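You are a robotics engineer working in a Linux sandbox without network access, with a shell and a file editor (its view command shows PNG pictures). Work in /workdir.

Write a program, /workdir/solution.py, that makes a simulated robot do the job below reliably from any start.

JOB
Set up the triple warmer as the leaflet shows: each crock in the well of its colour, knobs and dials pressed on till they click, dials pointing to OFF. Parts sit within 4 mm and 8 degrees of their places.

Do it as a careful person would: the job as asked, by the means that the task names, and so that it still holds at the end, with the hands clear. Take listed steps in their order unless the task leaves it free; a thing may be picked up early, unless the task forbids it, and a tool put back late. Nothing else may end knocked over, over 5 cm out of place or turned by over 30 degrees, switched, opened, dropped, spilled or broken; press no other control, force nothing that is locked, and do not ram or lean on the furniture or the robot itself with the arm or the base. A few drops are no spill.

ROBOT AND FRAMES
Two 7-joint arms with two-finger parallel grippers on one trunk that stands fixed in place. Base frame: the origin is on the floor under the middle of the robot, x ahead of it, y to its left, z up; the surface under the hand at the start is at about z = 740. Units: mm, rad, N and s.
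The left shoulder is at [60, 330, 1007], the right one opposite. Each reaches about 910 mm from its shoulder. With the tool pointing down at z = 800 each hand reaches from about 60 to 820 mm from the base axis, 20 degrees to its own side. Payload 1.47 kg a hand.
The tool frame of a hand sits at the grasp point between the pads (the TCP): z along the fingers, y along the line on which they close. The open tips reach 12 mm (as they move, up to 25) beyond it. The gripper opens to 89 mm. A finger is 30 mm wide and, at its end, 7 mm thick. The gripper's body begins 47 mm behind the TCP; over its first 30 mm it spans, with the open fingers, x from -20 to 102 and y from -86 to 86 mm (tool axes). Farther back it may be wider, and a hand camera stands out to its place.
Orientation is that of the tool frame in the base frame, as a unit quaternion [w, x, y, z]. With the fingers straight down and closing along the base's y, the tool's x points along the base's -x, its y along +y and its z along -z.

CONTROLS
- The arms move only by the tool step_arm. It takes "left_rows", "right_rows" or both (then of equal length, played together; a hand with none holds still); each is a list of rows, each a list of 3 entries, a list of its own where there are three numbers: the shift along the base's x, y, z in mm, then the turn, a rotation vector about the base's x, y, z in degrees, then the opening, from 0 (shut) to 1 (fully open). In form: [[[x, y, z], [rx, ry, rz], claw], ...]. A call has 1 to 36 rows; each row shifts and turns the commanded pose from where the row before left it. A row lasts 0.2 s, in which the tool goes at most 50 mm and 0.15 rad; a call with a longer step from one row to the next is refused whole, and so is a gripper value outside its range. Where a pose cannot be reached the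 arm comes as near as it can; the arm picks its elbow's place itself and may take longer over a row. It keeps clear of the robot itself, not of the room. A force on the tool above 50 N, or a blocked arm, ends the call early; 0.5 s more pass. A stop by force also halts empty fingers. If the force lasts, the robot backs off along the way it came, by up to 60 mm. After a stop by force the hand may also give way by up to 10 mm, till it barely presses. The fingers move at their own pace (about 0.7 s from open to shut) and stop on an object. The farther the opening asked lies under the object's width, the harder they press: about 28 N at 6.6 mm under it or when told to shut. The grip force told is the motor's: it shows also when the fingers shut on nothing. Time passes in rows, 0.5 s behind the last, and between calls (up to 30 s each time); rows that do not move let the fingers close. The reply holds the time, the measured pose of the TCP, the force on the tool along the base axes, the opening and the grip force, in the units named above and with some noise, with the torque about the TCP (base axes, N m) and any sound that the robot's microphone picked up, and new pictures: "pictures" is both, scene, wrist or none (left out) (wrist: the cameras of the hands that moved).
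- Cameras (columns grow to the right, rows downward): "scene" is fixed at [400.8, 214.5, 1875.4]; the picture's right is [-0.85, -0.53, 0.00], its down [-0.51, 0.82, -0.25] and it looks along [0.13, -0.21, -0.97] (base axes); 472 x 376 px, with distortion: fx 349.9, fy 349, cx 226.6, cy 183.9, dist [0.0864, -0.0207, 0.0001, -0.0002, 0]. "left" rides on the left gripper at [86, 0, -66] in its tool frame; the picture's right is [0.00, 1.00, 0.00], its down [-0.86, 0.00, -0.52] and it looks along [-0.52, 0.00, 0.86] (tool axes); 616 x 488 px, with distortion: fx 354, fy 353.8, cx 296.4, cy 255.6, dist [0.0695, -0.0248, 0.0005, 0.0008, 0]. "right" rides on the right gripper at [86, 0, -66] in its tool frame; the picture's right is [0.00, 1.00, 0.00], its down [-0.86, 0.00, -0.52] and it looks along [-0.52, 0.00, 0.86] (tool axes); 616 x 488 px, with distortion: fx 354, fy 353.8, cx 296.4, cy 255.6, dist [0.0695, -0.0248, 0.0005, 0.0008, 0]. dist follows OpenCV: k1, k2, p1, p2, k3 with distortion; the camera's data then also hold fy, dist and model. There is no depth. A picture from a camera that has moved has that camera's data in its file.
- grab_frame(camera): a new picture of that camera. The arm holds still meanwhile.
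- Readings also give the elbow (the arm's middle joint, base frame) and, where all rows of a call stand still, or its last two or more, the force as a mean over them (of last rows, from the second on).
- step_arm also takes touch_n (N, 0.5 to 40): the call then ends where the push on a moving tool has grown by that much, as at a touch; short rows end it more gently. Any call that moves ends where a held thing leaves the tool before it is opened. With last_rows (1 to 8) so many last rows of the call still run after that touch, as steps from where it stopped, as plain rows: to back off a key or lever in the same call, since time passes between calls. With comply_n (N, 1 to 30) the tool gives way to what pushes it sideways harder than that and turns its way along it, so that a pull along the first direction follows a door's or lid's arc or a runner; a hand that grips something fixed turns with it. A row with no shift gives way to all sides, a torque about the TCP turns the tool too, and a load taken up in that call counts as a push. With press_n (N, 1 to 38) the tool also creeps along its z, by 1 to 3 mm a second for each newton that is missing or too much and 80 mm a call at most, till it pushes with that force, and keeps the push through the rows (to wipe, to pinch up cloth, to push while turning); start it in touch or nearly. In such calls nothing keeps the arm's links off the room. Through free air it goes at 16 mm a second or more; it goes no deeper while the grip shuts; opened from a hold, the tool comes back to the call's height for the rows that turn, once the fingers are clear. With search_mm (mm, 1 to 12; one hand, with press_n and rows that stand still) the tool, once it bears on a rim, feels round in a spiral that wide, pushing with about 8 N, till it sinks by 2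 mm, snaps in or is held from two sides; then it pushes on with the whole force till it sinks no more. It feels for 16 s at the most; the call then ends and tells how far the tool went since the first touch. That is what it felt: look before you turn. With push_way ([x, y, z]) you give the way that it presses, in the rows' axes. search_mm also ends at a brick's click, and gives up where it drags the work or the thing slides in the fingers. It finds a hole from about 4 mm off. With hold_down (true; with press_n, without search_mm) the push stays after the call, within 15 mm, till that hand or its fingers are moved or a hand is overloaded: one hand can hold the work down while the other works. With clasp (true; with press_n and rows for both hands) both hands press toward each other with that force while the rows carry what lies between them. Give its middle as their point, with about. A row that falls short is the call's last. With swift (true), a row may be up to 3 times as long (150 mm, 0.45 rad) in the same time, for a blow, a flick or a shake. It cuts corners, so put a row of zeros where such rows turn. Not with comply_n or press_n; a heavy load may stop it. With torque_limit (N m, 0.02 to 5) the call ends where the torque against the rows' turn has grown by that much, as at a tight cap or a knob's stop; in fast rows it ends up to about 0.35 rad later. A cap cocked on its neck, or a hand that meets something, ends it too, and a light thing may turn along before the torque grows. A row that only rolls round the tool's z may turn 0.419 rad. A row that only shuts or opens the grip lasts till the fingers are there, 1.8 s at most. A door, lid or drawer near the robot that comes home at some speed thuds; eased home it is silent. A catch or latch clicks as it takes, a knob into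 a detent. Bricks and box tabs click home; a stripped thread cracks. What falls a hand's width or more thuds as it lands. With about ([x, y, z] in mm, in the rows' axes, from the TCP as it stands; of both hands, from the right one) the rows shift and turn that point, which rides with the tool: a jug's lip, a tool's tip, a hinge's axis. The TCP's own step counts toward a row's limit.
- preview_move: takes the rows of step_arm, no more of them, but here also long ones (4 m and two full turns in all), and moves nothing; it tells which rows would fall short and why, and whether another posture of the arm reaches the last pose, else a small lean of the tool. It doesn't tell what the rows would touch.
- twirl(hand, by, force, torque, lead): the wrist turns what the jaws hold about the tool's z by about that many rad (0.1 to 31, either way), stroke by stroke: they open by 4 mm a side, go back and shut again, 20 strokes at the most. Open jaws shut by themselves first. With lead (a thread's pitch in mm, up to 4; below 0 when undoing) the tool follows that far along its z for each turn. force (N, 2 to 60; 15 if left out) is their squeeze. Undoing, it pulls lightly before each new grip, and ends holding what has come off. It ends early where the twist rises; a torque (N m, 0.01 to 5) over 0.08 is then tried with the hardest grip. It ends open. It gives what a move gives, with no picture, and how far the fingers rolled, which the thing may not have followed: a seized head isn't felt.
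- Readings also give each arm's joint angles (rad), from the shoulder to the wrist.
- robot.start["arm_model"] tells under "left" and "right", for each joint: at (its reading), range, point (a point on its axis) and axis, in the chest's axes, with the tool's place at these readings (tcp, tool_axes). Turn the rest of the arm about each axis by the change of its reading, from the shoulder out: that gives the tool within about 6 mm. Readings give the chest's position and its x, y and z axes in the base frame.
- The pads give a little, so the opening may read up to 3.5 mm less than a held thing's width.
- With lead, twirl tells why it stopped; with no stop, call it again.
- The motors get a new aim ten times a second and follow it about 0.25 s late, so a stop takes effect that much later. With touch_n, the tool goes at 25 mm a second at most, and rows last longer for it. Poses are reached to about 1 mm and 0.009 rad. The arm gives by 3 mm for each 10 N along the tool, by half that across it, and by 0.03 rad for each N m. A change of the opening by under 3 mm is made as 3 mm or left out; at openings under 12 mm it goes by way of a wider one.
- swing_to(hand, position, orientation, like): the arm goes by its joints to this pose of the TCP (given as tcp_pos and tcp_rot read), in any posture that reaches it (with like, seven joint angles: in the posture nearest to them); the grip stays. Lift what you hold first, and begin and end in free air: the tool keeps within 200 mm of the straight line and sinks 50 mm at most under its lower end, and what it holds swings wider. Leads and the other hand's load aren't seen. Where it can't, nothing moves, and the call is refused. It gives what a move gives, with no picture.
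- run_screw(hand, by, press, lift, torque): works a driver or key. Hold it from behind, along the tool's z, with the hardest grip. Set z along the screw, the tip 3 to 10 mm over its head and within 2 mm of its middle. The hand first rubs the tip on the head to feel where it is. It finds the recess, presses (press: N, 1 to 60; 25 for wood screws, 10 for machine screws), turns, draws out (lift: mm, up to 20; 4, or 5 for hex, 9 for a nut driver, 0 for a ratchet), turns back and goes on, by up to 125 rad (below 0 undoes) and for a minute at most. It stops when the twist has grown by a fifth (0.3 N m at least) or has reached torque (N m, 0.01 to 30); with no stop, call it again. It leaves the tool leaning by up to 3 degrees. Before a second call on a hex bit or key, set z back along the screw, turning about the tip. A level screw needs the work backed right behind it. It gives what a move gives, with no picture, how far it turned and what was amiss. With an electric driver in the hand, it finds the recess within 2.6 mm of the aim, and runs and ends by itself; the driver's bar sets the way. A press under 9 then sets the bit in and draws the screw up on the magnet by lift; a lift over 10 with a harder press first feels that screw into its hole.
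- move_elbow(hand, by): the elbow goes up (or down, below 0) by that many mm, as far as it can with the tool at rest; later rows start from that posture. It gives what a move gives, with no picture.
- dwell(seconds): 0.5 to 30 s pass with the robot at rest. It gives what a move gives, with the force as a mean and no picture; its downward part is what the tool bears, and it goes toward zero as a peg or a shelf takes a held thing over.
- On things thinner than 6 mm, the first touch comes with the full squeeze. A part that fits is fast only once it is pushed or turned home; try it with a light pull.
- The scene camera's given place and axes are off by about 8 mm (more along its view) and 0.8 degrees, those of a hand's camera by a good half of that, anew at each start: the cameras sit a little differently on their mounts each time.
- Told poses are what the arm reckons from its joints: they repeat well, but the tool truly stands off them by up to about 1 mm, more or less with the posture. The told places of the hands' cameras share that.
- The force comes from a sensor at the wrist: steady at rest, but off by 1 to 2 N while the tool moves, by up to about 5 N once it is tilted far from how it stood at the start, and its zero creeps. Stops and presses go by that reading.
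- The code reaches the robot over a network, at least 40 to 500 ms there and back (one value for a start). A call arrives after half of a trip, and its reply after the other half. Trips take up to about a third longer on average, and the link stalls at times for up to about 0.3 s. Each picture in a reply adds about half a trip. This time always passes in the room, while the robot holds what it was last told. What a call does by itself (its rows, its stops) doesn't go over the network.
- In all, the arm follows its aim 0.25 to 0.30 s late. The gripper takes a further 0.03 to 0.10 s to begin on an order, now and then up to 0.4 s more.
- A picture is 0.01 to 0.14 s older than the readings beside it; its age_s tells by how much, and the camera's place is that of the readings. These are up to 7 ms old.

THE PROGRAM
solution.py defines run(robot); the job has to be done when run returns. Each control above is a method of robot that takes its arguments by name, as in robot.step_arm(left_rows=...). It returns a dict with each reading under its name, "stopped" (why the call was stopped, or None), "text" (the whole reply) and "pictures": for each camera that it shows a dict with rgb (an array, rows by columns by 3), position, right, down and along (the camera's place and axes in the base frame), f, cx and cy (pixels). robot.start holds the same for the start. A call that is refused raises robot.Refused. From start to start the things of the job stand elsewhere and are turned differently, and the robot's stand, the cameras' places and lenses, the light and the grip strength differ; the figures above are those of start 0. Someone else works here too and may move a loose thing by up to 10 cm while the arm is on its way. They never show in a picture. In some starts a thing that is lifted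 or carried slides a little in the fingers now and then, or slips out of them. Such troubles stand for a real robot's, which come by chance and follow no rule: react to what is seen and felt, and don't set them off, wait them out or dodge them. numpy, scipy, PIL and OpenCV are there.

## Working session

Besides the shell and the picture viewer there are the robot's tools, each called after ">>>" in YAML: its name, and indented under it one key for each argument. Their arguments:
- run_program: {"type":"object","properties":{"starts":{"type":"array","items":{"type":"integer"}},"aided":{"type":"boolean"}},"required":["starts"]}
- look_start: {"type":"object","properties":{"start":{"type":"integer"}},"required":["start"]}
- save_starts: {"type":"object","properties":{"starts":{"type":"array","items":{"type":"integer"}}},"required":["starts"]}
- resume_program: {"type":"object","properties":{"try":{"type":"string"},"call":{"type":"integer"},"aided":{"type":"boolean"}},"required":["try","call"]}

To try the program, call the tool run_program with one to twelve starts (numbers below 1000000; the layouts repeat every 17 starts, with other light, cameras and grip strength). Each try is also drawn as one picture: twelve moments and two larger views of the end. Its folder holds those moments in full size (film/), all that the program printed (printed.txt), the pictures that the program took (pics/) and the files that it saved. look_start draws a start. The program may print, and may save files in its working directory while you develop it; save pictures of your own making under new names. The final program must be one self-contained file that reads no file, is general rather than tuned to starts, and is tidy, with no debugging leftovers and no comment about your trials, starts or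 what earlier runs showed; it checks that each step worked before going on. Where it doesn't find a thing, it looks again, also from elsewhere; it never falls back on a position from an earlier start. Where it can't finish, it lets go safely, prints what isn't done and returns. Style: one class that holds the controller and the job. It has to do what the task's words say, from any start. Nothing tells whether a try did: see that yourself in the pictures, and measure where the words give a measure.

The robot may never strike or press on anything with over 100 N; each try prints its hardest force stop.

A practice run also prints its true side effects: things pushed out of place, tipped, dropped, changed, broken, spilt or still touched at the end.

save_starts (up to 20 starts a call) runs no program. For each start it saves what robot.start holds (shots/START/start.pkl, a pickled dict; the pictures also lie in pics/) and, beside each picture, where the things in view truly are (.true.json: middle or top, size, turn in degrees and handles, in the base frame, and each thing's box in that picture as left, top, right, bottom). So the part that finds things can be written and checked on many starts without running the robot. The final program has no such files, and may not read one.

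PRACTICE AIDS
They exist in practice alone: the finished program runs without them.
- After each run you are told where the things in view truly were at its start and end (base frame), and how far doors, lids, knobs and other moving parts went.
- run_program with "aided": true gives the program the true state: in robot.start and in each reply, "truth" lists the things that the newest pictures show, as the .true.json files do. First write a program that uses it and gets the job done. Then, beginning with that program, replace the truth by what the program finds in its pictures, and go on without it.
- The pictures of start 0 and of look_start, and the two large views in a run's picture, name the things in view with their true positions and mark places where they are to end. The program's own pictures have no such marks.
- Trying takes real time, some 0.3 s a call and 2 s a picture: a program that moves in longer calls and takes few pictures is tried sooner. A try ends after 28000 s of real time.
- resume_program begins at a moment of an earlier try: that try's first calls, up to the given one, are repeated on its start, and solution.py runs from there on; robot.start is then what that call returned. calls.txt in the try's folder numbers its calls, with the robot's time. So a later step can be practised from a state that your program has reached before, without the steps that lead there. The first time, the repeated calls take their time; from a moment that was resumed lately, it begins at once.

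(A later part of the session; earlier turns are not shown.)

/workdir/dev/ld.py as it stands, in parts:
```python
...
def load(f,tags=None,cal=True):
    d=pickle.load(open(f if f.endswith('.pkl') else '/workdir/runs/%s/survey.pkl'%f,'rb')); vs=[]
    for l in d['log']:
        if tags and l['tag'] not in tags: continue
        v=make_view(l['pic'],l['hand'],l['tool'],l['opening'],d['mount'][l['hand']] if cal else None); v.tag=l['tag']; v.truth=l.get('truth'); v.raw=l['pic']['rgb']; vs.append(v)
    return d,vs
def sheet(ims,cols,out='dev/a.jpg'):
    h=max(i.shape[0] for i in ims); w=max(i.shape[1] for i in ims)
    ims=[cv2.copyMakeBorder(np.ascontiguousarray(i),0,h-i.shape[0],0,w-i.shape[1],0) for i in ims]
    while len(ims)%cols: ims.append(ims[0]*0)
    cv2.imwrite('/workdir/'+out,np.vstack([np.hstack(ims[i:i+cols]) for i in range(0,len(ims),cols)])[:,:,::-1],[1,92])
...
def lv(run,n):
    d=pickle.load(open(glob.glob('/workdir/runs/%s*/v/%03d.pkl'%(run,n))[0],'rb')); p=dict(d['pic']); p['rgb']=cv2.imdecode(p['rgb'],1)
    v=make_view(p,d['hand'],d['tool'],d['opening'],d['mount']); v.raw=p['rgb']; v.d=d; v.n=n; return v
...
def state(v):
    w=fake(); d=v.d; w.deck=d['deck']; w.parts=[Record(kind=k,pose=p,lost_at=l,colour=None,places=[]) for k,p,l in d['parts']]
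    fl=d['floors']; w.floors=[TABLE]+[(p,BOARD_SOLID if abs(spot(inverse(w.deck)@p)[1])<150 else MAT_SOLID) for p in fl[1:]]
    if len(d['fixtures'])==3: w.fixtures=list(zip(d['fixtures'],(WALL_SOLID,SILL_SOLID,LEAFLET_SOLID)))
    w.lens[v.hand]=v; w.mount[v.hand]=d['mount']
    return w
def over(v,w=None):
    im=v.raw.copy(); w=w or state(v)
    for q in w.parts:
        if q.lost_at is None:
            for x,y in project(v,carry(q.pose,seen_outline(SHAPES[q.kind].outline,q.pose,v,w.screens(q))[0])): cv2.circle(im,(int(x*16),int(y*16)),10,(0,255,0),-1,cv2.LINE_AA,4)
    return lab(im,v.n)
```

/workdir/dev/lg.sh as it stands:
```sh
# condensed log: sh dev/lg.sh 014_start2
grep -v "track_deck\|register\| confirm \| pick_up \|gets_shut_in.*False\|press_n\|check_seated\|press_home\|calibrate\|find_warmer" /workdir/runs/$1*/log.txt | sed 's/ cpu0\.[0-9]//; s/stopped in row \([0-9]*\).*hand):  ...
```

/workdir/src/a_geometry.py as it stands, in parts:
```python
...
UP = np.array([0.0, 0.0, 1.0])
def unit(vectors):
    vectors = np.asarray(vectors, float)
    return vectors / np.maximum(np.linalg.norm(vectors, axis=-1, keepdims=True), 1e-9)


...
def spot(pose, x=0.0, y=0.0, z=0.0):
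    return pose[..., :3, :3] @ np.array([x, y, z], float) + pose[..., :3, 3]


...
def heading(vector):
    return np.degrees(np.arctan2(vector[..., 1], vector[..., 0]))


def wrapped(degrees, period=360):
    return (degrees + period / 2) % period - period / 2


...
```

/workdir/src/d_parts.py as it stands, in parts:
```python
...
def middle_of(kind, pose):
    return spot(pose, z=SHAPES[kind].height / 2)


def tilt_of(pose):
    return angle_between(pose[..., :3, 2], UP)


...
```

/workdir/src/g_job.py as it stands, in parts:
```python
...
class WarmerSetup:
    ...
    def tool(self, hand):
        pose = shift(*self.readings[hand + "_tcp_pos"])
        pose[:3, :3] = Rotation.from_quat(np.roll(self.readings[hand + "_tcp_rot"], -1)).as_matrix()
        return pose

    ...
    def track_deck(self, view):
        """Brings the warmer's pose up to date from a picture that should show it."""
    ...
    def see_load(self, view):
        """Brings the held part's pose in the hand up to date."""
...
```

```bash
cd /workdir && sed -i 's/\\| pick_up \\|/\\|#[0-9]* pick_up \\|/; s/\\| confirm \\|/\\|#[0-9]* confirm \\|/; s/"track_deck\\|/"#[0-9]* track_deck\\|/; s/\\|check_seated\\|press_home/\\|#[0-9]* check_seated\\|#[0-9]* press_home/' dev/lg.sh; grep -n "#43[6-9] \|#44[0-9] " runs/016_start9/log.txt | cut -c1-220; sed -n '437,446p' runs/016_start9/calls.txt; grep "#39[0-9] \|#40[0-9] \|#43[0-9] " runs/016_start7/log.txt | cut -c1-220; cat > /tmp/t.py <<'E'
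exec(open('dev/ld.py').read())
import re
L=open('runs/016_start9/log.txt').read(); n=[int(x) for x in re.findall(r'confirm lid<61.*view(\d+)',L)]; print(n)
vs=[lv('016_start9',i) for i in (n[0]-2,n[0]-1,n[0])]+[lv('016_start7',i) for i in (102,103,104,106,107,108)]
for v in vs[:3]: print([t for t in v.d['truth'] if t['name']=='small lid'])
ims=[]
for v in vs:
    w=state(v); L=v.d['load']
    if L: w.parts=[Record(kind=L[0],pose=v.tool@L[1],lost_at=None)]
    ims.append(over(v,w))
sheet(ims,3)
E
python /tmp/t.py
```

```text
232:652 #436 measure lid<612.7 -612.3 741.4 t0.0 h-0> ->   cpu0.3
233:652 #436 plan_seating lid<612.7 -612.3 741.4 t0.0 h-0> green lid -> move(right c0.2 lean0 w13 sp14 pick<612.7 -612.3 779.6 t180.0 h-0> put<620.8 -208.7 869.4 t180.0 h-75>)  cpu0.1
234:656 #439 confirm lid<612.4 -612.5 741.3 t0.1 h-0> view117 ->   cpu0.0
236:671 #449 measure lid<612.8 -612.3 741.2 t0.0 h-0> ->   cpu0.3
237:671 #449 plan_seating lid<612.8 -612.3 741.2 t0.0 h-0> green lid -> move(right c0.2 lean0 w13 sp14 pick<612.8 -612.3 779.5 t180.0 h-0> put<620.8 -208.7 869.4 t180.0 h-75>)  cpu0.1
437 654.6 s swing_to
438 655.6 s step_arm
439 655.7 s grab_frame
440 656.7 s step_arm
441 659.5 s step_arm
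442 660.6 s step_arm
443 661.9 s step_arm
444 663.5 s step_arm
445 664.8 s step_arm
446 666.6 s swing_to
605 #392 measure crock<445.6 370.3 745.5 t8.1 h4> ->   cpu0.3
605 #392 plan_seating crock<445.6 370.3 745.5 t8.1 h4> green crock -> move(left c1.7 lean-30 w16 sp14 pick<405.6 365.2 831.0 t157.5 h-73> put<616.5 -180.1 845.4 t150.0 h179>)  cpu0.4
609 #395 confirm crock<445.7 370.4 745.6 t8.0 h4> view102 ->   cpu0.0
619 #399 pick_up crock<445.7 370.4 745.6 t8.0 h4> move(left c1.7 lean-30 w16 sp14 pick<405.6 365.2 831.0 t157.5 h-73> put<616.5 -180.1 845.4 t150.0 h179>) ->   cpu0.1
623 #402 see_load view103 ->  held [ 39.4  43.6 -73.6] lean -29.8 roll -0.1 spin 77.0 cpu0.1
623 #402 track_deck view103 ->  <607.1 -103.4 808.3 t0.0 h-0> -0.38 cpu0.0
627 #404 see_load view104 ->  held [ 39.4  43.6 -73.6] lean -29.8 roll -0.1 spin 77.0 cpu0.1
627 #404 track_deck view104 ->  <607.2 -103.4 808.0 t0.0 h-0> -0.41 cpu0.0
   #407 step_arm {'touch_n': 4} <618.2 -179.4 892.4 t150.9 h180> F [ 1.1  0.1 -1.3] op 12.9 stopped in row 4 (left hand): the force on the tool changed  
   #430 step_arm {'touch_n': 4} <620.9 -180.7 889.1 t150.1 h179> F [ 2.6 -0.2 -1.5] op 12.9 stopped in row 5 (left hand): the force on the tool changed  
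   #433 step_arm {'touch_n': 4} <621.4 -180.4 888.7 t150.3 h179> F [ 0.9  0.3 -0.2] op 12.9 stopped in row 4 (left hand): the force on the tool changed  
664 #436 see_load view107 ->  held [ 51.4  40.7 -67.6] lean -41.0 roll 3.3 spin 76.2 cpu0.1
664 #436 track_deck view107 ->  <607.6 -102.9 807.8 t0.0 h-1> -1.20 cpu0.0
666 #438 see_load view108 ->  held [ 49.5  39.9 -71.7] lean -38.3 roll 4.8 spin 73.7 cpu0.1
666 #438 track_deck view108 ->  <607.2 -103.7 806.0 t0.0 h-1> -0.66 cpu0.0
[117, 120, 123, 126, 129, 132, 135]
[{'name': 'small lid', 'centre': [618.0, -89.0, 844.0], 'size': [89.0, 89.0, 28.0], 'yaw': -117.0, 'tilt': 0, 'foot_top_z': [830.0, 858.0]}, {'name': 'small lid', 'centre': [615.0, 31.0, 844.0], 'size': [89.0, 89.0, 28.0], 'yaw': -115.0, 'tilt': 0, 'foot_top_z': [830.0, 858.0]}, {'name': 'small lid', 'centre': [611.0, -612.0, 754.0], 'size': [89.0, 89.0, 28.0], 'yaw': 116.0, 'tilt': 0, 'foot_top_z': [740.0, 768.0]}]
[{'name': 'small lid', 'centre': [618.0, -89.0, 844.0], 'size': [89.0, 89.0, 28.0], 'yaw': -117.0, 'tilt': 0, 'foot_top_z': [830.0, 858.0]}, {'name': 'small lid', 'centre': [615.0, 31.0, 844.0], 'size': [89.0, 89.0, 28.0], 'yaw': -115.0, 'tilt': 0, 'foot_top_z': [830.0, 858.0]}, {'name': 'small lid', 'centre': [611.0, -612.0, 754.0], 'size': [89.0, 89.0, 28.0], 'yaw': 116.0, 'tilt': 0, 'foot_top_z': [740.0, 768.0]}]
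[{'name': 'small lid', 'centre': [618.0, -89.0, 844.0], 'size': [89.0, 89.0, 28.0], 'yaw': -117.0, 'tilt': 0, 'foot_top_z': [830.0, 858.0]}, {'name': 'small lid', 'centre': [615.0, 31.0, 844.0], 'size': [89.0, 89.0, 28.0], 'yaw': -115.0, 'tilt': 0, 'foot_top_z': [830.0, 858.0]}, {'name': 'small lid', 'centre': [611.0, -612.0, 754.0], 'size': [89.0, 89.0, 28.0], 'yaw': 116.0, 'tilt': 0, 'foot_top_z': [740.0, 768.0]}]
```

View /workdir/dev/a.jpg

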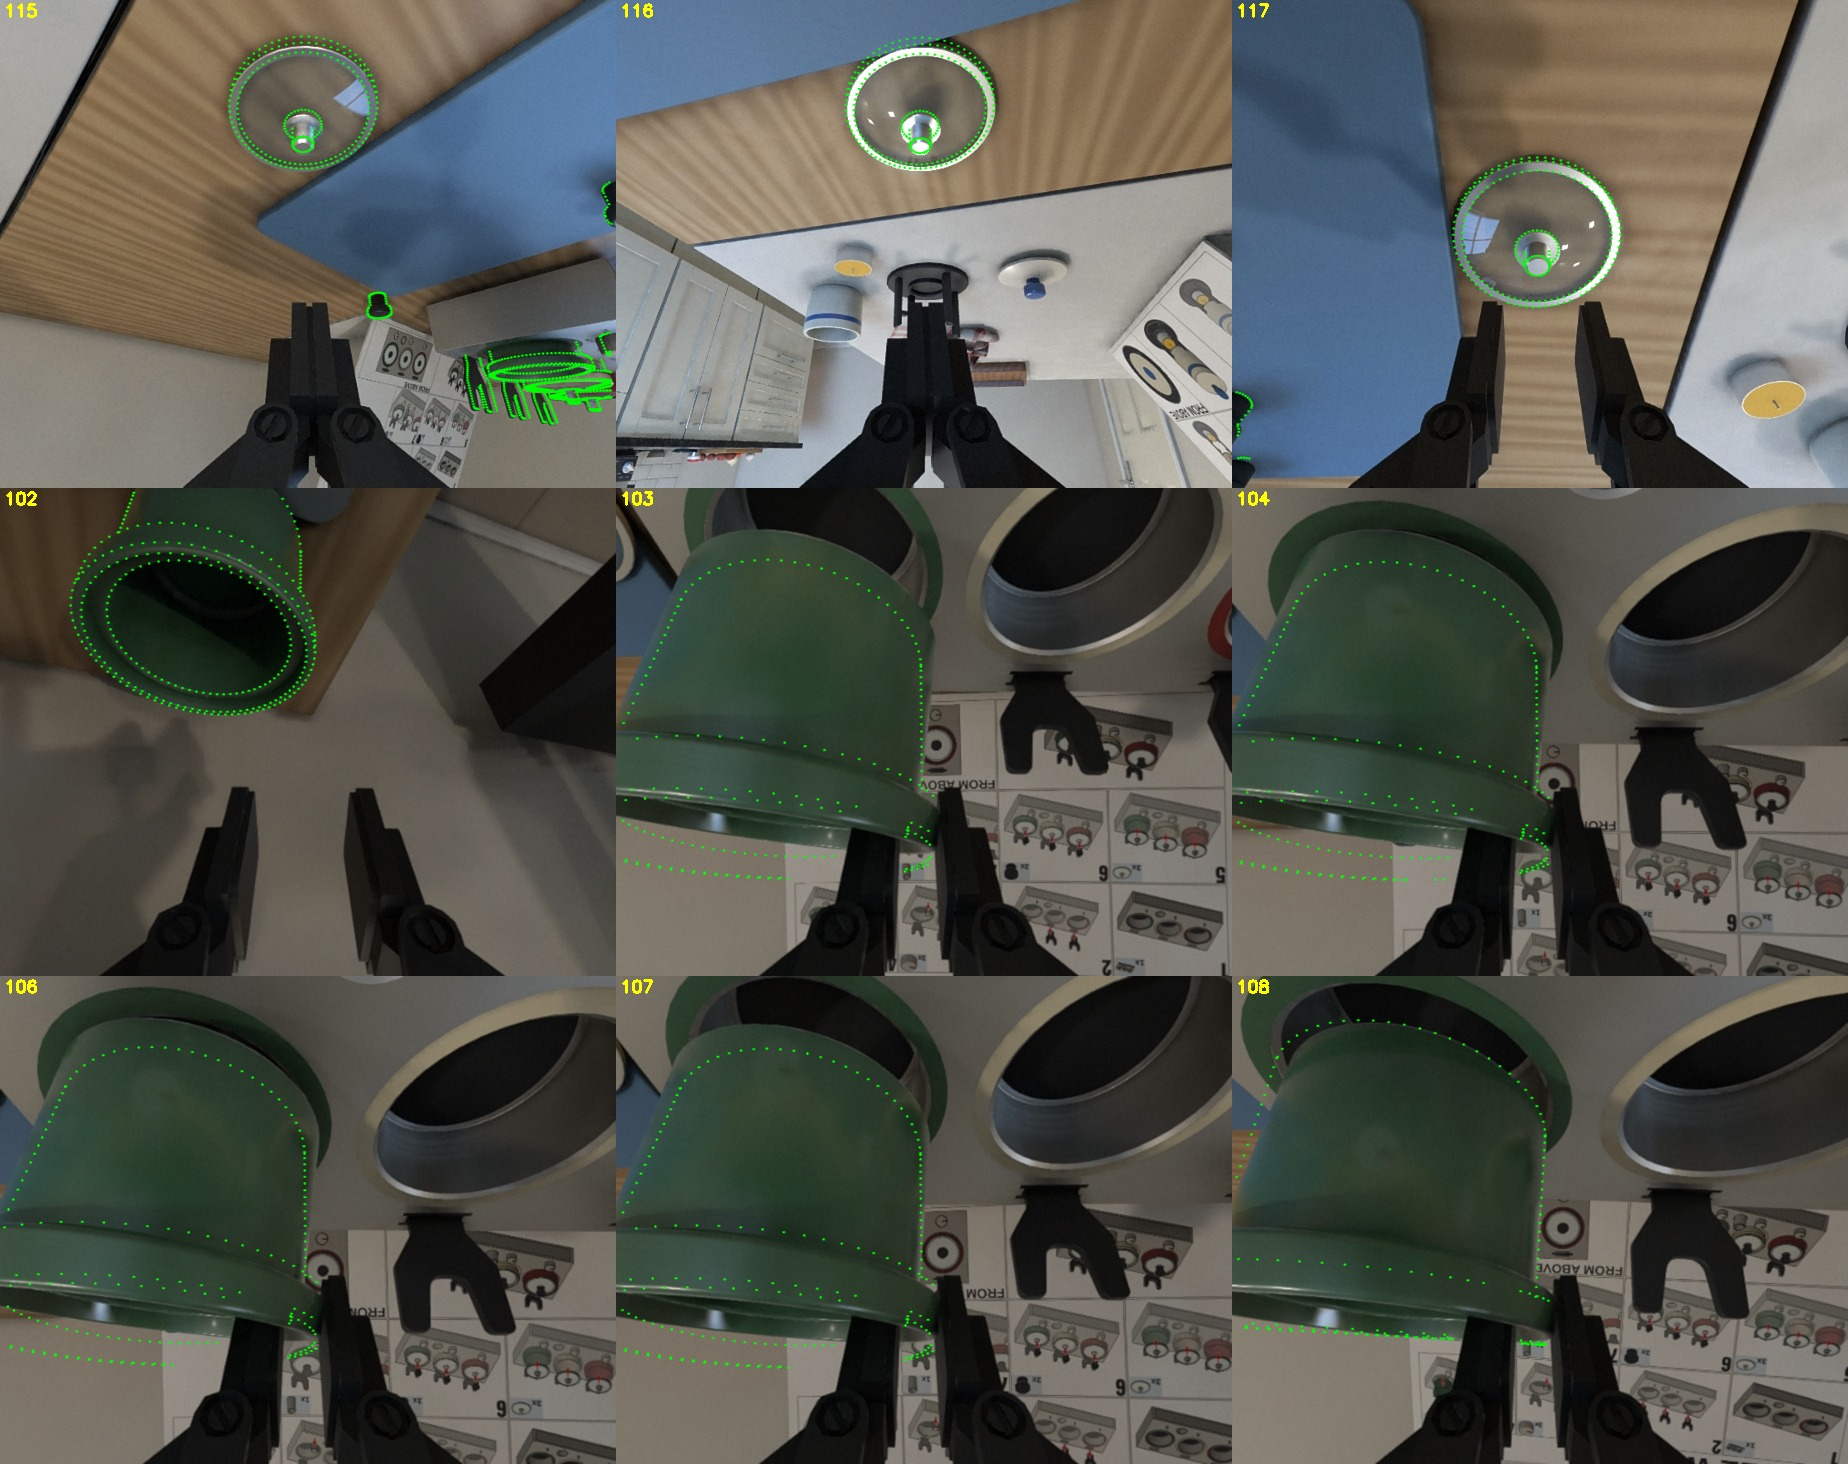

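```bash
cd /workdir && cat > solution.py <<'E'
def run(robot):
    r=robot.start
    def p(r): print(r['right_tcp_pos'], r['right_opening'], r['right_grip_force'], r['right_contact_force'], r.get('stopped'))
    p(r)
    for c in (0,0,0):
        r=robot.step_arm(right_rows=[[[0,0,0],[0,0,0],c]],pictures='wrist'); p(r)
    r=robot.step_arm(right_rows=[[[0,0,5],[0,0,0],c]]*4,pictures='wrist'); p(r)
E
```

```text
(no output)
```

>>> resume_program:
  try: "016_start9"
  call: 441

```text
start 9: the program ran to its end; ended at 664 s after 4 calls; force stops 0; side effects: tw lid is still touched; tw lid does not stay where it was left; picture: runs/017_start9/film.png
truly, at the start (base frame, mm): triple warmer middle [605.0, -90.0, 780.0], turned -89.0 degrees; small red crock middle [555.0, 177.0, 787.0], turned -90.0 degrees; small lid middle [416.0, -559.0, 763.0], turned -62.0 degrees; lid rest middle [435.0, 17.0, 792.0], turned -90.0 degrees; small cream crock middle [692.0, 310.0, 787.0], turned 60.0 degrees; small lid middle [578.0, -383.0, 764.0], turned -161.0 degrees; lid rest middle [435.0, -68.0, 792.0], turned -90.0 degrees; small green crock middle [407.0, 324.0, 787.0], turned 68.0 degrees; small lid middle [611.0, -612.0, 754.0], turned 116.0 degrees; lid rest middle [435.0, -153.0, 792.0], turned -90.0 degrees; spoon cup middle [398.0, -315.0, 771.0], turned 39.0 degrees; lid knob middle [408.0, -380.0, 763.0], turned 28.0 degrees; grey dial middle [374.0, 173.0, 754.0], turned 59.0 degrees; lid knob middle [488.0, -408.0, 763.0], turned -159.0 degrees; grey dial middle [568.0, 323.0, 759.0], turned -3.0 degrees; lid knob middle [741.0, -334.0, 753.0], turned 63.0 degrees
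truly, at the end (base frame, mm): triple warmer middle [605.0, -90.0, 780.0], turned -89.0 degrees; small red crock middle [615.0, 31.0, 799.0], turned 36.0 degrees; lid rest middle [681.0, 32.0, 831.0], turned -89.0 degrees; small cream crock middle [617.0, -89.0, 799.0], turned -15.0 degrees; small lid middle [615.0, 31.0, 844.0], turned -115.0 degrees; lid rest middle [686.0, -88.0, 830.0], turned -89.0 degrees; small green crock middle [621.0, -210.0, 799.0], turned -64.0 degrees; small lid middle [610.0, -612.0, 772.0], turned 116.0 degrees; lid rest middle [689.0, -208.0, 830.0], turned -89.0 degrees; spoon cup middle [398.0, -315.0, 771.0], turned 39.0 degrees; lid knob middle [408.0, -380.0, 763.0], turned 28.0 degrees; grey dial middle [536.0, -92.0, 817.0], turned -87.0 degrees; lid knob middle [488.0, -408.0, 763.0], turned -159.0 degrees; grey dial middle [533.0, 28.0, 817.0], turned -95.0 degrees; lid knob middle [741.0, -334.0, 753.0], turned 63.0 degrees; grey dial middle [539.0, -212.0, 817.0], turned -87.0 degrees
[612.5, -612.6, 779.8] 26.8 0.0 [0.1, 0.0, 2.0] None
[612.6, -612.5, 780.3] 23.6 27.6 [-0.8, 0.5, 3.6] None
[612.6, -612.5, 780.3] 23.6 27.7 [-0.8, 0.4, 3.4] None
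[612.6, -612.5, 780.3] 23.6 28.1 [-0.7, 0.4, 3.5] None
[612.4, -612.2, 799.1] 23.6 27.6 [0.0, 0.0, -0.7] None
```

```bash
cd /workdir && cat >> dev/ld.py <<'E'
def truth_of(v,kind,near):
    ts=[t for t in v.d['truth'] if t['name'].split()[-1]==kind]
    return min(ts,key=lambda t:np.linalg.norm(np.array(t['centre'])-near),default=None)
def with_load(v):
    w=state(v); k,p,s=v.d['load']; part=min([q for q in w.parts if q.kind==k],key=lambda q:0 if v.d.get('held') is None else q is not w.parts[v.d['held']])
    if v.d.get('held') is None: part=Record(kind=k,pose=v.tool@p,lost_at=None); w.parts=[q for q in w.parts if q.kind!=k or np.linalg.norm(spot(q.pose)-spot(part.pose))>45]+[part]
    w.load=Record(part=part,pose=p.copy(),site=s,hand=v.hand,taken=p.copy()); return w
def metas(run):
    for f in sorted(glob.glob('/workdir/runs/%s*/v/*.pkl'%run)):
        d=pickle.load(open(f,'rb')); yield f.split('/')[-3],int(f[-7:-4]),d
E
cat > /tmp/t.py <<'E'
exec(open('dev/ld.py').read())
np.set_printoptions(precision=1,sign=' ')
last=None
for r,n,d in metas('016'):
    first=d['load'] and last is None; last=d['load']
    if not first: continue
    v=lv(r,n); w=with_load(v); k=w.load.part.kind; prior=v.tool@w.load.pose
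    t=truth_of(v,k,middle_of(k,prior)); tw=truth_of(v,'warmer',0)
    if t is None or tw is None or np.linalg.norm(t['centre']-middle_of(k,prior))>15: continue
    try: w.see_load(v); w.track_deck(v)
    except Setback: continue
    R=v.tool[:3,:3]; hx=unit(R[:,0]*[1,1,0]); B=np.array([hx,np.cross(UP,hx),UP])
    e0=middle_of(k,prior)-t['centre']; e1=middle_of(k,w.load.part.pose)-t['centre']; ed=spot(w.deck)-np.array(tw['centre'])-[0,0,28]
    print(r[-2:],n,k.ljust(5),v.hand[0],'prior',B@e0,'seen',B@e1,'deck',B@ed,'tilt true',t['tilt'],'prior %.1f seen %.1f'%(tilt_of(prior),tilt_of(w.load.part.pose)), 'yaw prior %.0f seen %.0f'%tuple(wrapped(heading(p[:3,0])-t['yaw']-180) for p in (prior,w.load.part.pose)) if k=='dial' else '')
E
python /tmp/t.py | sort -k3,3 -s
```

```text
t7 103 crock l prior [-4.6  1.8  5.3] seen [-4.6  1.8  5.3] deck [ 1.   0.4  0.3] tilt true 10 prior 0.4 seen 0.4 
t7 116 crock r prior [-0.7 -1.7  2.2] seen [-0.6 -2.3  1.2] deck [-0.8  0.3 -1.1] tilt true 4 prior 0.3 seen 0.6 
t7 124 crock l prior [ 0.6 -1.7  2.3] seen [ 0.5 -0.3  1.4] deck [-0.6 -0.9  0.2] tilt true 5 prior 0.3 seen 4.1 
t7 130 crock l prior [ 0.1 -0.3  0.8] seen [-0.2  0.4  1. ] deck [-0.6 -0.2 -0. ] tilt true 2 prior 0.3 seen 1.6 
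t9 88 crock l prior [ 0.   0.4  3.4] seen [ 1.2 -0.2  1.5] deck [ 0.9 -1.   0.2] tilt true 0 prior 0.1 seen 0.7 
t9 94 crock l prior [-1.2 -2.1  4.6] seen [ 0.2 -2.2  3. ] deck [ 0.3 -1.4  1.1] tilt true 5 prior 0.5 seen 2.0 
t9 100 crock l prior [ 0.8 -0.4  2.4] seen [ 0.8 -1.3  1.4] deck [ 0.2 -1.9  1.3] tilt true 2 prior 0.5 seen 2.3 
t7 201 cup   r prior [ 0.5 -0.5 -1.3] seen [-0.7  0.1 -1.2] deck [-0.6 -0.  -1.4] tilt true 0 prior 0.4 seen 0.2 
t9 170 cup   r prior [ 1.  -0.5  1.2] seen [ 0.7 -0.2  1. ] deck [ 1.9 -1.6  1. ] tilt true 0 prior 0.4 seen 0.4 
t6 51 dial  l prior [-0.4 -0.1 -3. ] seen [-1.6  0.8 -1.7] deck [ 0.1  1.2  1. ] tilt true 2 prior 0.7 seen 0.6 yaw prior 1 seen 2
t7 47 dial  r prior [ 1.   0.3 -1.4] seen [ 1.1  0.4 -1. ] deck [ 6.2  4.  -0.9] tilt true 12 prior 11.8 seen 12.2 yaw prior 0 seen 0
t7 69 dial  l prior [-0.1 -0.4 -1.3] seen [ 0.8 -0.3 -0. ] deck [ 1.   0.1  0.1] tilt true 1 prior 0.5 seen 2.8 yaw prior -5 seen -3
t7 88 dial  l prior [ 1.  -0.3 -1.3] seen [-1.4 -1.1 -2.3] deck [ 0.2 -0.7 -0.2] tilt true 0 prior 0.3 seen 2.2 yaw prior 3 seen 4
t8 48 dial  l prior [-0.  -0.3 -2.2] seen [-1.6  0.5 -2.8] deck [ 1.4  1.3 -0.8] tilt true 0 prior 0.3 seen 2.3 yaw prior 5 seen 12
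t8 65 dial  l prior [-0.9  0.3 -1.7] seen [-2.1  1.2 -2.7] deck [ 0.4  0.9 -0.8] tilt true 0 prior 0.1 seen 2.9 yaw prior 3 seen -8
t8 77 dial  r prior [-0.8 -0.6 -2.3] seen [-1.3 -0.5 -1.6] deck [-1.7 -0.7 -0.9] tilt true 0 prior 0.2 seen 4.0 yaw prior 2 seen 2
t9 61 dial  r prior [-0.8 -1.6  0.8] seen [-0.8 -1.2  1.1] deck [ 1.3  1.4  0.9] tilt true 3 prior 0.1 seen 0.2 yaw prior -8 seen -8
t9 65 dial  r prior [-0.  -0.3 -0.5] seen [-1.2 -0.4 -0.4] deck [ 0.8 -0.8  1.1] tilt true 1 prior 0.3 seen 1.9 yaw prior 1 seen 6
t9 78 dial  l prior [-1.6 -0.2 -0.2] seen [-1.  -0.7 -0.6] deck [ 1.2 -0.8  0.7] tilt true 1 prior 0.4 seen 2.2 yaw prior -3 seen 8
t7 154 knob  r prior [ 0.  -1.  -1.9] seen [-0.6 -0.7 -1.6] deck [ 1.1  1.2 -1.4] tilt true 6 prior 0.4 seen 0.8 
t7 164 knob  r prior [ 0.5 -0.7 -1.6] seen [ 0.7 -1.  -0.6] deck [-0.4 -1.  -1. ] tilt true 0 prior 0.1 seen 2.3 
t7 193 knob  r prior [ 0.3  0.5 -0.9] seen [ 1.2  0.8 -0. ] deck [ 0.   0.4 -1.2] tilt true 0 prior 0.4 seen 0.9 
t9 142 knob  r prior [ 1.5 -0.6  1.9] seen [ 2.7  0.1  2.8] deck [ 0.9  1.2  1.4] tilt true 1 prior 0.7 seen 0.7 
t9 152 knob  r prior [ 0.5 -1.9  0.7] seen [-0.2 -1.7  0.4] deck [-0.4 -1.6  0.4] tilt true 1 prior 0.2 seen 1.4 
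t9 160 knob  r prior [ 0.5 -0.7 -0.4] seen [ 0.9 -0.8  0.4] deck [ 0.3 -3.8  0.4] tilt true 0 prior 0.3 seen 2.8 
t7 136 lid   r prior [-0.1 -0.1  1.8] seen [ 0.1  0.4 -1.5] deck [ 0.4  1.6 -1.3] tilt true 0 prior 0.2 seen 0.4 
t7 142 lid   r prior [-0.7  0.3  0.1] seen [-0.9 -0.  -0.2] deck [-0.5 -0.9 -1. ] tilt true 0 prior 0.3 seen 0.7 
t7 148 lid   r prior [-1.1  0.5 -0.5] seen [-0.3  0.   0.1] deck [-0.2 -0.1 -1.1] tilt true 0 prior 0.3 seen 0.5 
t9 106 lid   r prior [ 1.5  1.5  1.4] seen [ 0.4  1.4  1.8] deck [-0.4  0.7  2. ] tilt true 0 prior 0.4 seen 0.4 
t9 112 lid   r prior [-0.7  1.4  2.1] seen [-0.1  1.5  1.5] deck [ 0.1  1.6  0.6] tilt true 1 prior 0.3 seen 0.5 
t9 136 lid   r prior [-1.1  1.4  1.7] seen [-0.3  1.   2.3] deck [ 0.2  2.6  1.4] tilt true 1 prior 0.4 seen 1.1 
t6 28 rest  r prior [ 0.2  0.8 -1.9] seen [ 0.1  1.5 -1.3] deck [ 1.3  3.2  0.5] tilt true 1 prior 0.1 seen 0.3 
t6 34 rest  r prior [ 1.9  1.  -0.5] seen [ 0.1  1.5 -2.2] deck [ 0.3  3.4  0.4] tilt true 0 prior 0.3 seen 0.6 
t6 40 rest  l prior [ 0.5  0.2  2.1] seen [ 1.1  0.8  0.8] deck [ 0.3  1.2  0.6] tilt true 0 prior 0.4 seen 0.6 
t7 28 rest  r prior [-1.4  0.4 -1.5] seen [-1.6  0.2 -1.1] deck [-0.4  0.6 -0.4] tilt true 0 prior 0.5 seen 0.9 
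t7 34 rest  r prior [-1.1  0.2 -1.7] seen [-0.8  0.4 -1.3] deck [-1.   0.6 -0.6] tilt true 0 prior 0.3 seen 1.1 
t7 40 rest  l prior [ 0.   0.7 -1.6] seen [-0.5 -0.1 -1.6] deck [-0.3 -1.   0.5] tilt true 0 prior 0.2 seen 0.3 
t8 28 rest  r prior [-0.1 -1.  -0.7] seen [-1.5 -0.8 -2.3] deck [-0.9 -1.4 -0.9] tilt true 1 prior 0.4 seen 0.3 
t8 34 rest  l prior [-1.1  1.4 -1.1] seen [-1.   1.8 -0.9] deck [ 0.1  2.3 -0.2] tilt true 0 prior 0.2 seen 0.8 
t8 40 rest  l prior [-1.1  1.3 -2.2] seen [-1.5  1.8 -2. ] deck [-0.  2. -0.] tilt true 0 prior 0.3 seen 0.5 
t9 28 rest  r prior [ 1.   0.1  1.2] seen [ 0.2 -0.4  1.1] deck [ 1.8  0.9  1.5] tilt true 0 prior 0.4 seen 0.1 
t9 36 rest  r prior [ 0.9  0.6  4.8] seen [ 1.6  0.4  2.3] deck [ 1.3  2.4  1.5] tilt true 1 prior 0.3 seen 0.2 
t9 42 rest  l prior [-0.6 -0.3  0.6] seen [-0.2 -1.1  0.2] deck [ 0.8 -1.8  1.5] tilt true 1 prior 0.5 seen 0.9 
```

```bash
cd /workdir && ls && cat build.sh && wc -l src/*.py dev/*.py && cat src/a_geometry.py
```

```text
build.sh
dev
pics
runs
shots
solution.py
src
start0
cd /workdir; cat src/*.py > solution.py; [ "$1" = final ] || cat dev/tail.py >> solution.py; (cd /tmp && python -c "
import sys; sys.dont_write_bytecode=True; sys.path.insert(0,'/workdir'); import solution")
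   233 src/a_geometry.py
   216 src/b_vision.py
    58 src/c_models.py
   186 src/d_parts.py
   117 src/e_scene.py
   105 src/f_plan.py
   727 src/g_job.py
    74 dev/base.py
    16 dev/e1.py
    28 dev/e2.py
    24 dev/e3.py
    59 dev/e4.py
    14 dev/e5.py
     6 dev/g1.py
    28 dev/g2.py
    22 dev/g3.py
    37 dev/geo.py
    18 dev/kin.py
    53 dev/ld.py
    16 dev/ns.py
    32 dev/opt.py
    21 dev/sheet.py
    12 dev/show.py
    80 dev/survey.py
    10 dev/sv.py
    14 dev/t1.py
    18 dev/t2.py
    25 dev/t3.py
    13 dev/t4.py
    13 dev/t5.py
    18 dev/t6.py
    11 dev/t7.py
    22 dev/t8.py
    62 dev/tail.py
  2388 total
"""Sets up the triple warmer in the leaflet's order: lid rests, dials, crocks, lids, knobs, spoon cup.

The hand cameras are calibrated on the warmer's deck.  Parts are found and measured by fitting
their outlines to pictures.  Grips are chosen so that the arm reaches both the part and its seat
without touching anything; where no such grip exists, the part is set down on the way.

Units are mm, N and degrees (joints: rad).  Poses are 4 x 4 matrices, often stacked.
"""
import functools
import itertools
from types import SimpleNamespace as Record

import cv2
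import numpy as np
from scipy.ndimage import maximum_filter
from scipy.spatial.transform import Rotation

# ---------------------------------------------------------------------------------------------
# Poses
# ---------------------------------------------------------------------------------------------

UP = np.array([0.0, 0.0, 1.0])


def unit(vectors):
    vectors = np.asarray(vectors, float)
    return vectors / np.maximum(np.linalg.norm(vectors, axis=-1, keepdims=True), 1e-9)


def shift(x=0.0, y=0.0, z=0.0):
    offsets = np.stack(np.broadcast_arrays(x, y, z), -1)
    poses = np.tile(np.eye(4), offsets.shape[:-1] + (1, 1))
    poses[..., :3, 3] = offsets
    return poses


def turn(axis, degrees):
    """Rotation about the axis 'x', 'y' or 'z'."""
    angle = np.radians(degrees)
    i, j = {"x": (1, 2), "y": (2, 0), "z": (0, 1)}[axis]
    poses = np.tile(np.eye(4), np.shape(angle) + (1, 1))
    poses[..., i, i] = poses[..., j, j] = np.cos(angle)
    poses[..., j, i], poses[..., i, j] = np.sin(angle), -np.sin(angle)
    return poses


def twist(step):
    """Pose from a shift followed by a rotation vector (six numbers)."""
    pose = shift(*step[:3])
    pose[:3, :3] = Rotation.from_rotvec(step[3:], degrees=True).as_matrix()
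    return pose


def untwist(pose):
    return np.r_[pose[:3, 3], Rotation.from_matrix(pose[:3, :3]).as_rotvec(degrees=True)]


def inverse(poses):
    return np.linalg.inv(poses)


def carry(poses, points):
    """The points as the poses place them."""
    return np.asarray(points, float) @ np.swapaxes(poses[..., :3, :3], -1, -2) + poses[..., None, :3, 3]


def spot(pose, x=0.0, y=0.0, z=0.0):
    return pose[..., :3, :3] @ np.array([x, y, z], float) + pose[..., :3, 3]


def angle_between(a, b):
    return np.degrees(np.arccos(np.clip(np.sum(unit(a) * unit(b), -1), -1, 1)))


def heading(vector):
    return np.degrees(np.arctan2(vector[..., 1], vector[..., 0]))


def wrapped(degrees, period=360):
    return (degrees + period / 2) % period - period / 2


# ---------------------------------------------------------------------------------------------
# Solids: functions that give the signed distance of points.  An obstacle is a pose and a solid.
# ---------------------------------------------------------------------------------------------

def bounded(*excesses):
    """Signed distance to a shape from the distances to its bounds in perpendicular directions."""
    outside = np.sqrt(sum(np.maximum(excess, 0) ** 2 for excess in excesses))
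    return outside + np.minimum(np.maximum.reduce(excesses), 0)


def box(*limits):
    middle, half = np.mean(limits, 1), np.ptp(limits, axis=1) / 2
    return lambda points: bounded(*np.moveaxis(np.abs(points - middle) - half, -1, 0))


def polygon_field(corners, cell=0.25, border=40):
    """Signed distance to a polygon, as a function of its two coordinates."""
    low, high = corners.min(0) - border, corners.max(0) + border
    inside = np.zeros(np.int32((high - low) / cell) + 2, np.uint8)
    cv2.fillPoly(inside, [np.int32(np.round((corners - low) / cell))[:, ::-1]], 1)
    table = cell * (cv2.distanceTransform(1 - inside, cv2.DIST_L2, 5) - cv2.distanceTransform(inside, cv2.DIST_L2, 5))

    def field(a, b):
        near_a, near_b = np.clip(a, low[0], high[0]), np.clip(b, low[1], high[1])
        row, column = np.int32((near_a - low[0]) / cell + 0.5), np.int32((near_b - low[1]) / cell + 0.5)
        return table[row, column] + np.maximum(np.abs(a - near_a), np.abs(b - near_b))
    return field


def clearance(centres, radii, obstacles, enough=30.0):
    """Least gap between each set of balls and the obstacles."""
    gaps = np.full(centres.shape[:-2], enough)
    if not centres.size:
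        return gaps
    flat = centres.reshape(-1, *centres.shape[-2:])
    middles = flat.mean(0)
    spreads = np.linalg.norm(flat - middles, axis=-1).max(0) + radii + enough
    for pose, solid in obstacles:
        into = inverse(pose)
        near = solid(carry(into, middles)) < spreads
        if near.any():
            gaps = np.minimum(gaps, (solid(carry(into, centres[..., near, :])) - radii[near]).min(-1))
    return gaps


def sight_lines(points, eye, length):
    return points[:, None] + np.arange(1.0, length, 2.5)[:, None] * unit(eye - points)[:, None]


def in_sight(points, eye, screens):
    """Which points no obstacle hides from an eye."""
    if not screens or not len(points):
        return np.ones(len(points), bool)
    return clearance(sight_lines(points, eye, 150), np.zeros(60), screens, 1.0) > -0.2


# ---------------------------------------------------------------------------------------------
# The arms and grippers
# ---------------------------------------------------------------------------------------------

HANDS = ("left", "right")
SIDE = {"left": 1, "right": -1}
SHOULDER = {hand: np.array([60.0, 330.0 * side, 1007.0]) for hand, side in SIDE.items()}
UPPER_ARM, FOREARM = np.array([52.5, 0.0, 293.0]), np.array([-77.5, 0.0, 342.5])
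WRIST_OFFSET, WRIST_TO_TCP = 76.0, 247.0
FULL_OPENING = 89.0
CAMERA_AT = np.array([86.0, 0.0, -66.0])
CAMERA_LEAN = 31.1
POINT_DOWN = turn("x", 180)


def joint_signs(hand):
    """The left arm's rolling joints count the other way round."""
    return np.where(np.arange(7) % 2, 1, -SIDE[hand])


def arm_frames(hand, joints):
    """Frames of the elbow, the wrist and the tool at these joint angles."""
    q = np.moveaxis(np.degrees(joints * joint_signs(hand)), -1, 0)
    elbow = shift(*SHOULDER[hand]) @ turn("z", q[0]) @ turn("y", q[1]) @ turn("z", q[2]) @ shift(*UPPER_ARM)
    wrist = elbow @ turn("y", q[3]) @ shift(*FOREARM) @ turn("z", q[4]) @ turn("y", q[5])
    return elbow, wrist, wrist @ shift(-WRIST_OFFSET, 0, WRIST_TO_TCP) @ turn("z", q[6] + 180)


def posture(hand, tools):
    """Joint angles that reach tool poses with the elbow upright, and the strain of each.

    The strain grows toward full stretch, joint limits and the straight wrist; it is infinite
    where the pose is out of comfortable reach.
    """
    upper, fore = np.linalg.norm(UPPER_ARM), np.linalg.norm(FOREARM)
    upper_lean, fore_lean = np.arctan2(UPPER_ARM[0], UPPER_ARM[2]), np.arctan2(FOREARM[0], FOREARM[2])
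    flange = tools @ turn("z", 180)
    root = spot(tools, z=-WRIST_TO_TCP) - SHOULDER[hand]
    inward = -np.einsum("...ij,...i->...j", flange[..., :2, :2], root[..., :2])
    q7 = np.arctan2(-inward[..., 1], inward[..., 0])
    for _ in range(10):
        offset = np.cos(q7)[..., None] * flange[..., :3, 0] - np.sin(q7)[..., None] * flange[..., :3, 1]
        wrist = root + WRIST_OFFSET * offset
        out, stretch = np.hypot(wrist[..., 0], wrist[..., 1]), np.linalg.norm(wrist, axis=-1)
        bend = np.arccos(np.clip((stretch ** 2 - upper ** 2 - fore ** 2) / (2 * upper * fore), -1, 1))
        q1 = np.arctan2(wrist[..., 1], wrist[..., 0])
        q2 = (np.arctan2(out, wrist[..., 2]) - upper_lean
              - np.arctan2(fore * np.sin(bend), upper + fore * np.cos(bend)))
        q4 = bend + upper_lean - fore_lean
        rest = turn("y", -np.degrees(q2 + q4)) @ turn("z", -np.degrees(q1)) @ flange
        q5, q6 = np.arctan2(rest[..., 1, 2], rest[..., 0, 2]), np.arccos(np.clip(rest[..., 2, 2], -1, 1))
        last, q7 = q7, np.arctan2(rest[..., 2, 1], -rest[..., 2, 0])
    loads = np.array([(stretch - 560) / 80, (0.8 - q6) / 0.45, (q6 - 2.0) / 0.6, (np.abs(q7) - 1.6) / 1.2,
                      (np.abs(q5) - 0.9) / 0.8, (q4 - 2.5) / 0.4, (230 - out) / 110, (np.abs(q1) - 1.0) / 0.5])
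    reached = (loads.max(0) < 1) & (np.abs(q7 - last) < 0.01)
    strain = np.where(reached, (np.maximum(loads, 0) ** 2).sum(0), np.inf)
    return np.stack([q1, q2, 0 * q1, q4, q5, q6, q7], -1) * joint_signs(hand), strain


def arm_balls(hand, joints):
    """Centres and radii of balls that cover the arm; its housings bulge to the outer side."""
    elbow, wrist, tool = arm_frames(hand, joints)
    fore = [spot(elbow) + part * (spot(wrist) - spot(elbow)) for part in (0.25, 0.5, 0.75)]
    bulge = 58 * SIDE[hand] * wrist[..., :3, 1]
    centres = [spot(elbow, x=-UPPER_ARM[0]), spot(elbow), *fore, spot(wrist), spot(tool, z=-WRIST_TO_TCP),
               spot(elbow, y=72 * SIDE[hand]), spot(wrist) + bulge, spot(wrist) + bulge - 70 * unit(spot(wrist) - spot(elbow))]
    return np.stack(centres, -2), np.array([62.0, 66, 66, 60, 55, 62, 46, 56, 45, 42])


def tip_reach(opening):
    """How far the fingertips stand beyond the TCP; they move on an arc."""
    return np.sqrt(55.0 ** 2 - (opening / 2 - 9) ** 2) - 30.2


def finger_balls(opening):
    """Rows of centre and radius, in the tool frame."""
    half, tip = opening / 2, tip_reach(opening)
    balls = [(x, half + y, tip, 0) for x in (-15, 0, 15) for y in (0, 7)]
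    balls += [(x, half + 3.5, tip - z, 3.5) for x in (-11.5, 0, 11.5) for z in (3.5, 12, 22, 32)]
    balls += [(x, half + 7, tip - z, 6.5) for x in (-4, 4) for z in (16, 26, 36)]
    balls += [(0, half + y, tip - z, 10) for y, z in ((11, 47), (22, 55), (34, 62), (45, 69))]
    return np.array([(x, side * y, z, r) for x, y, z, r in balls for side in (1, -1)])


GRIPPER_BODY = np.array(
    [(x, y, -58, 13) for x in (-11, 11) for y in (-40, -20, 0, 20, 40)]
    + [(0, y, -92, 31) for y in (-24, 0, 24)] + [(0, y, -130, 39) for y in (-12, 12)]
    + [(0, 0, -170, 52), (0, 0, -205, 44), (-44, 0, -93, 25), (-44, 0, -108, 22),
       (93, 0, -80, 21), (70, 0, -98, 10), (50, 0, -112, 10)], float)


def gripper_balls(opening):
    return np.vstack([finger_balls(opening), GRIPPER_BODY])
```

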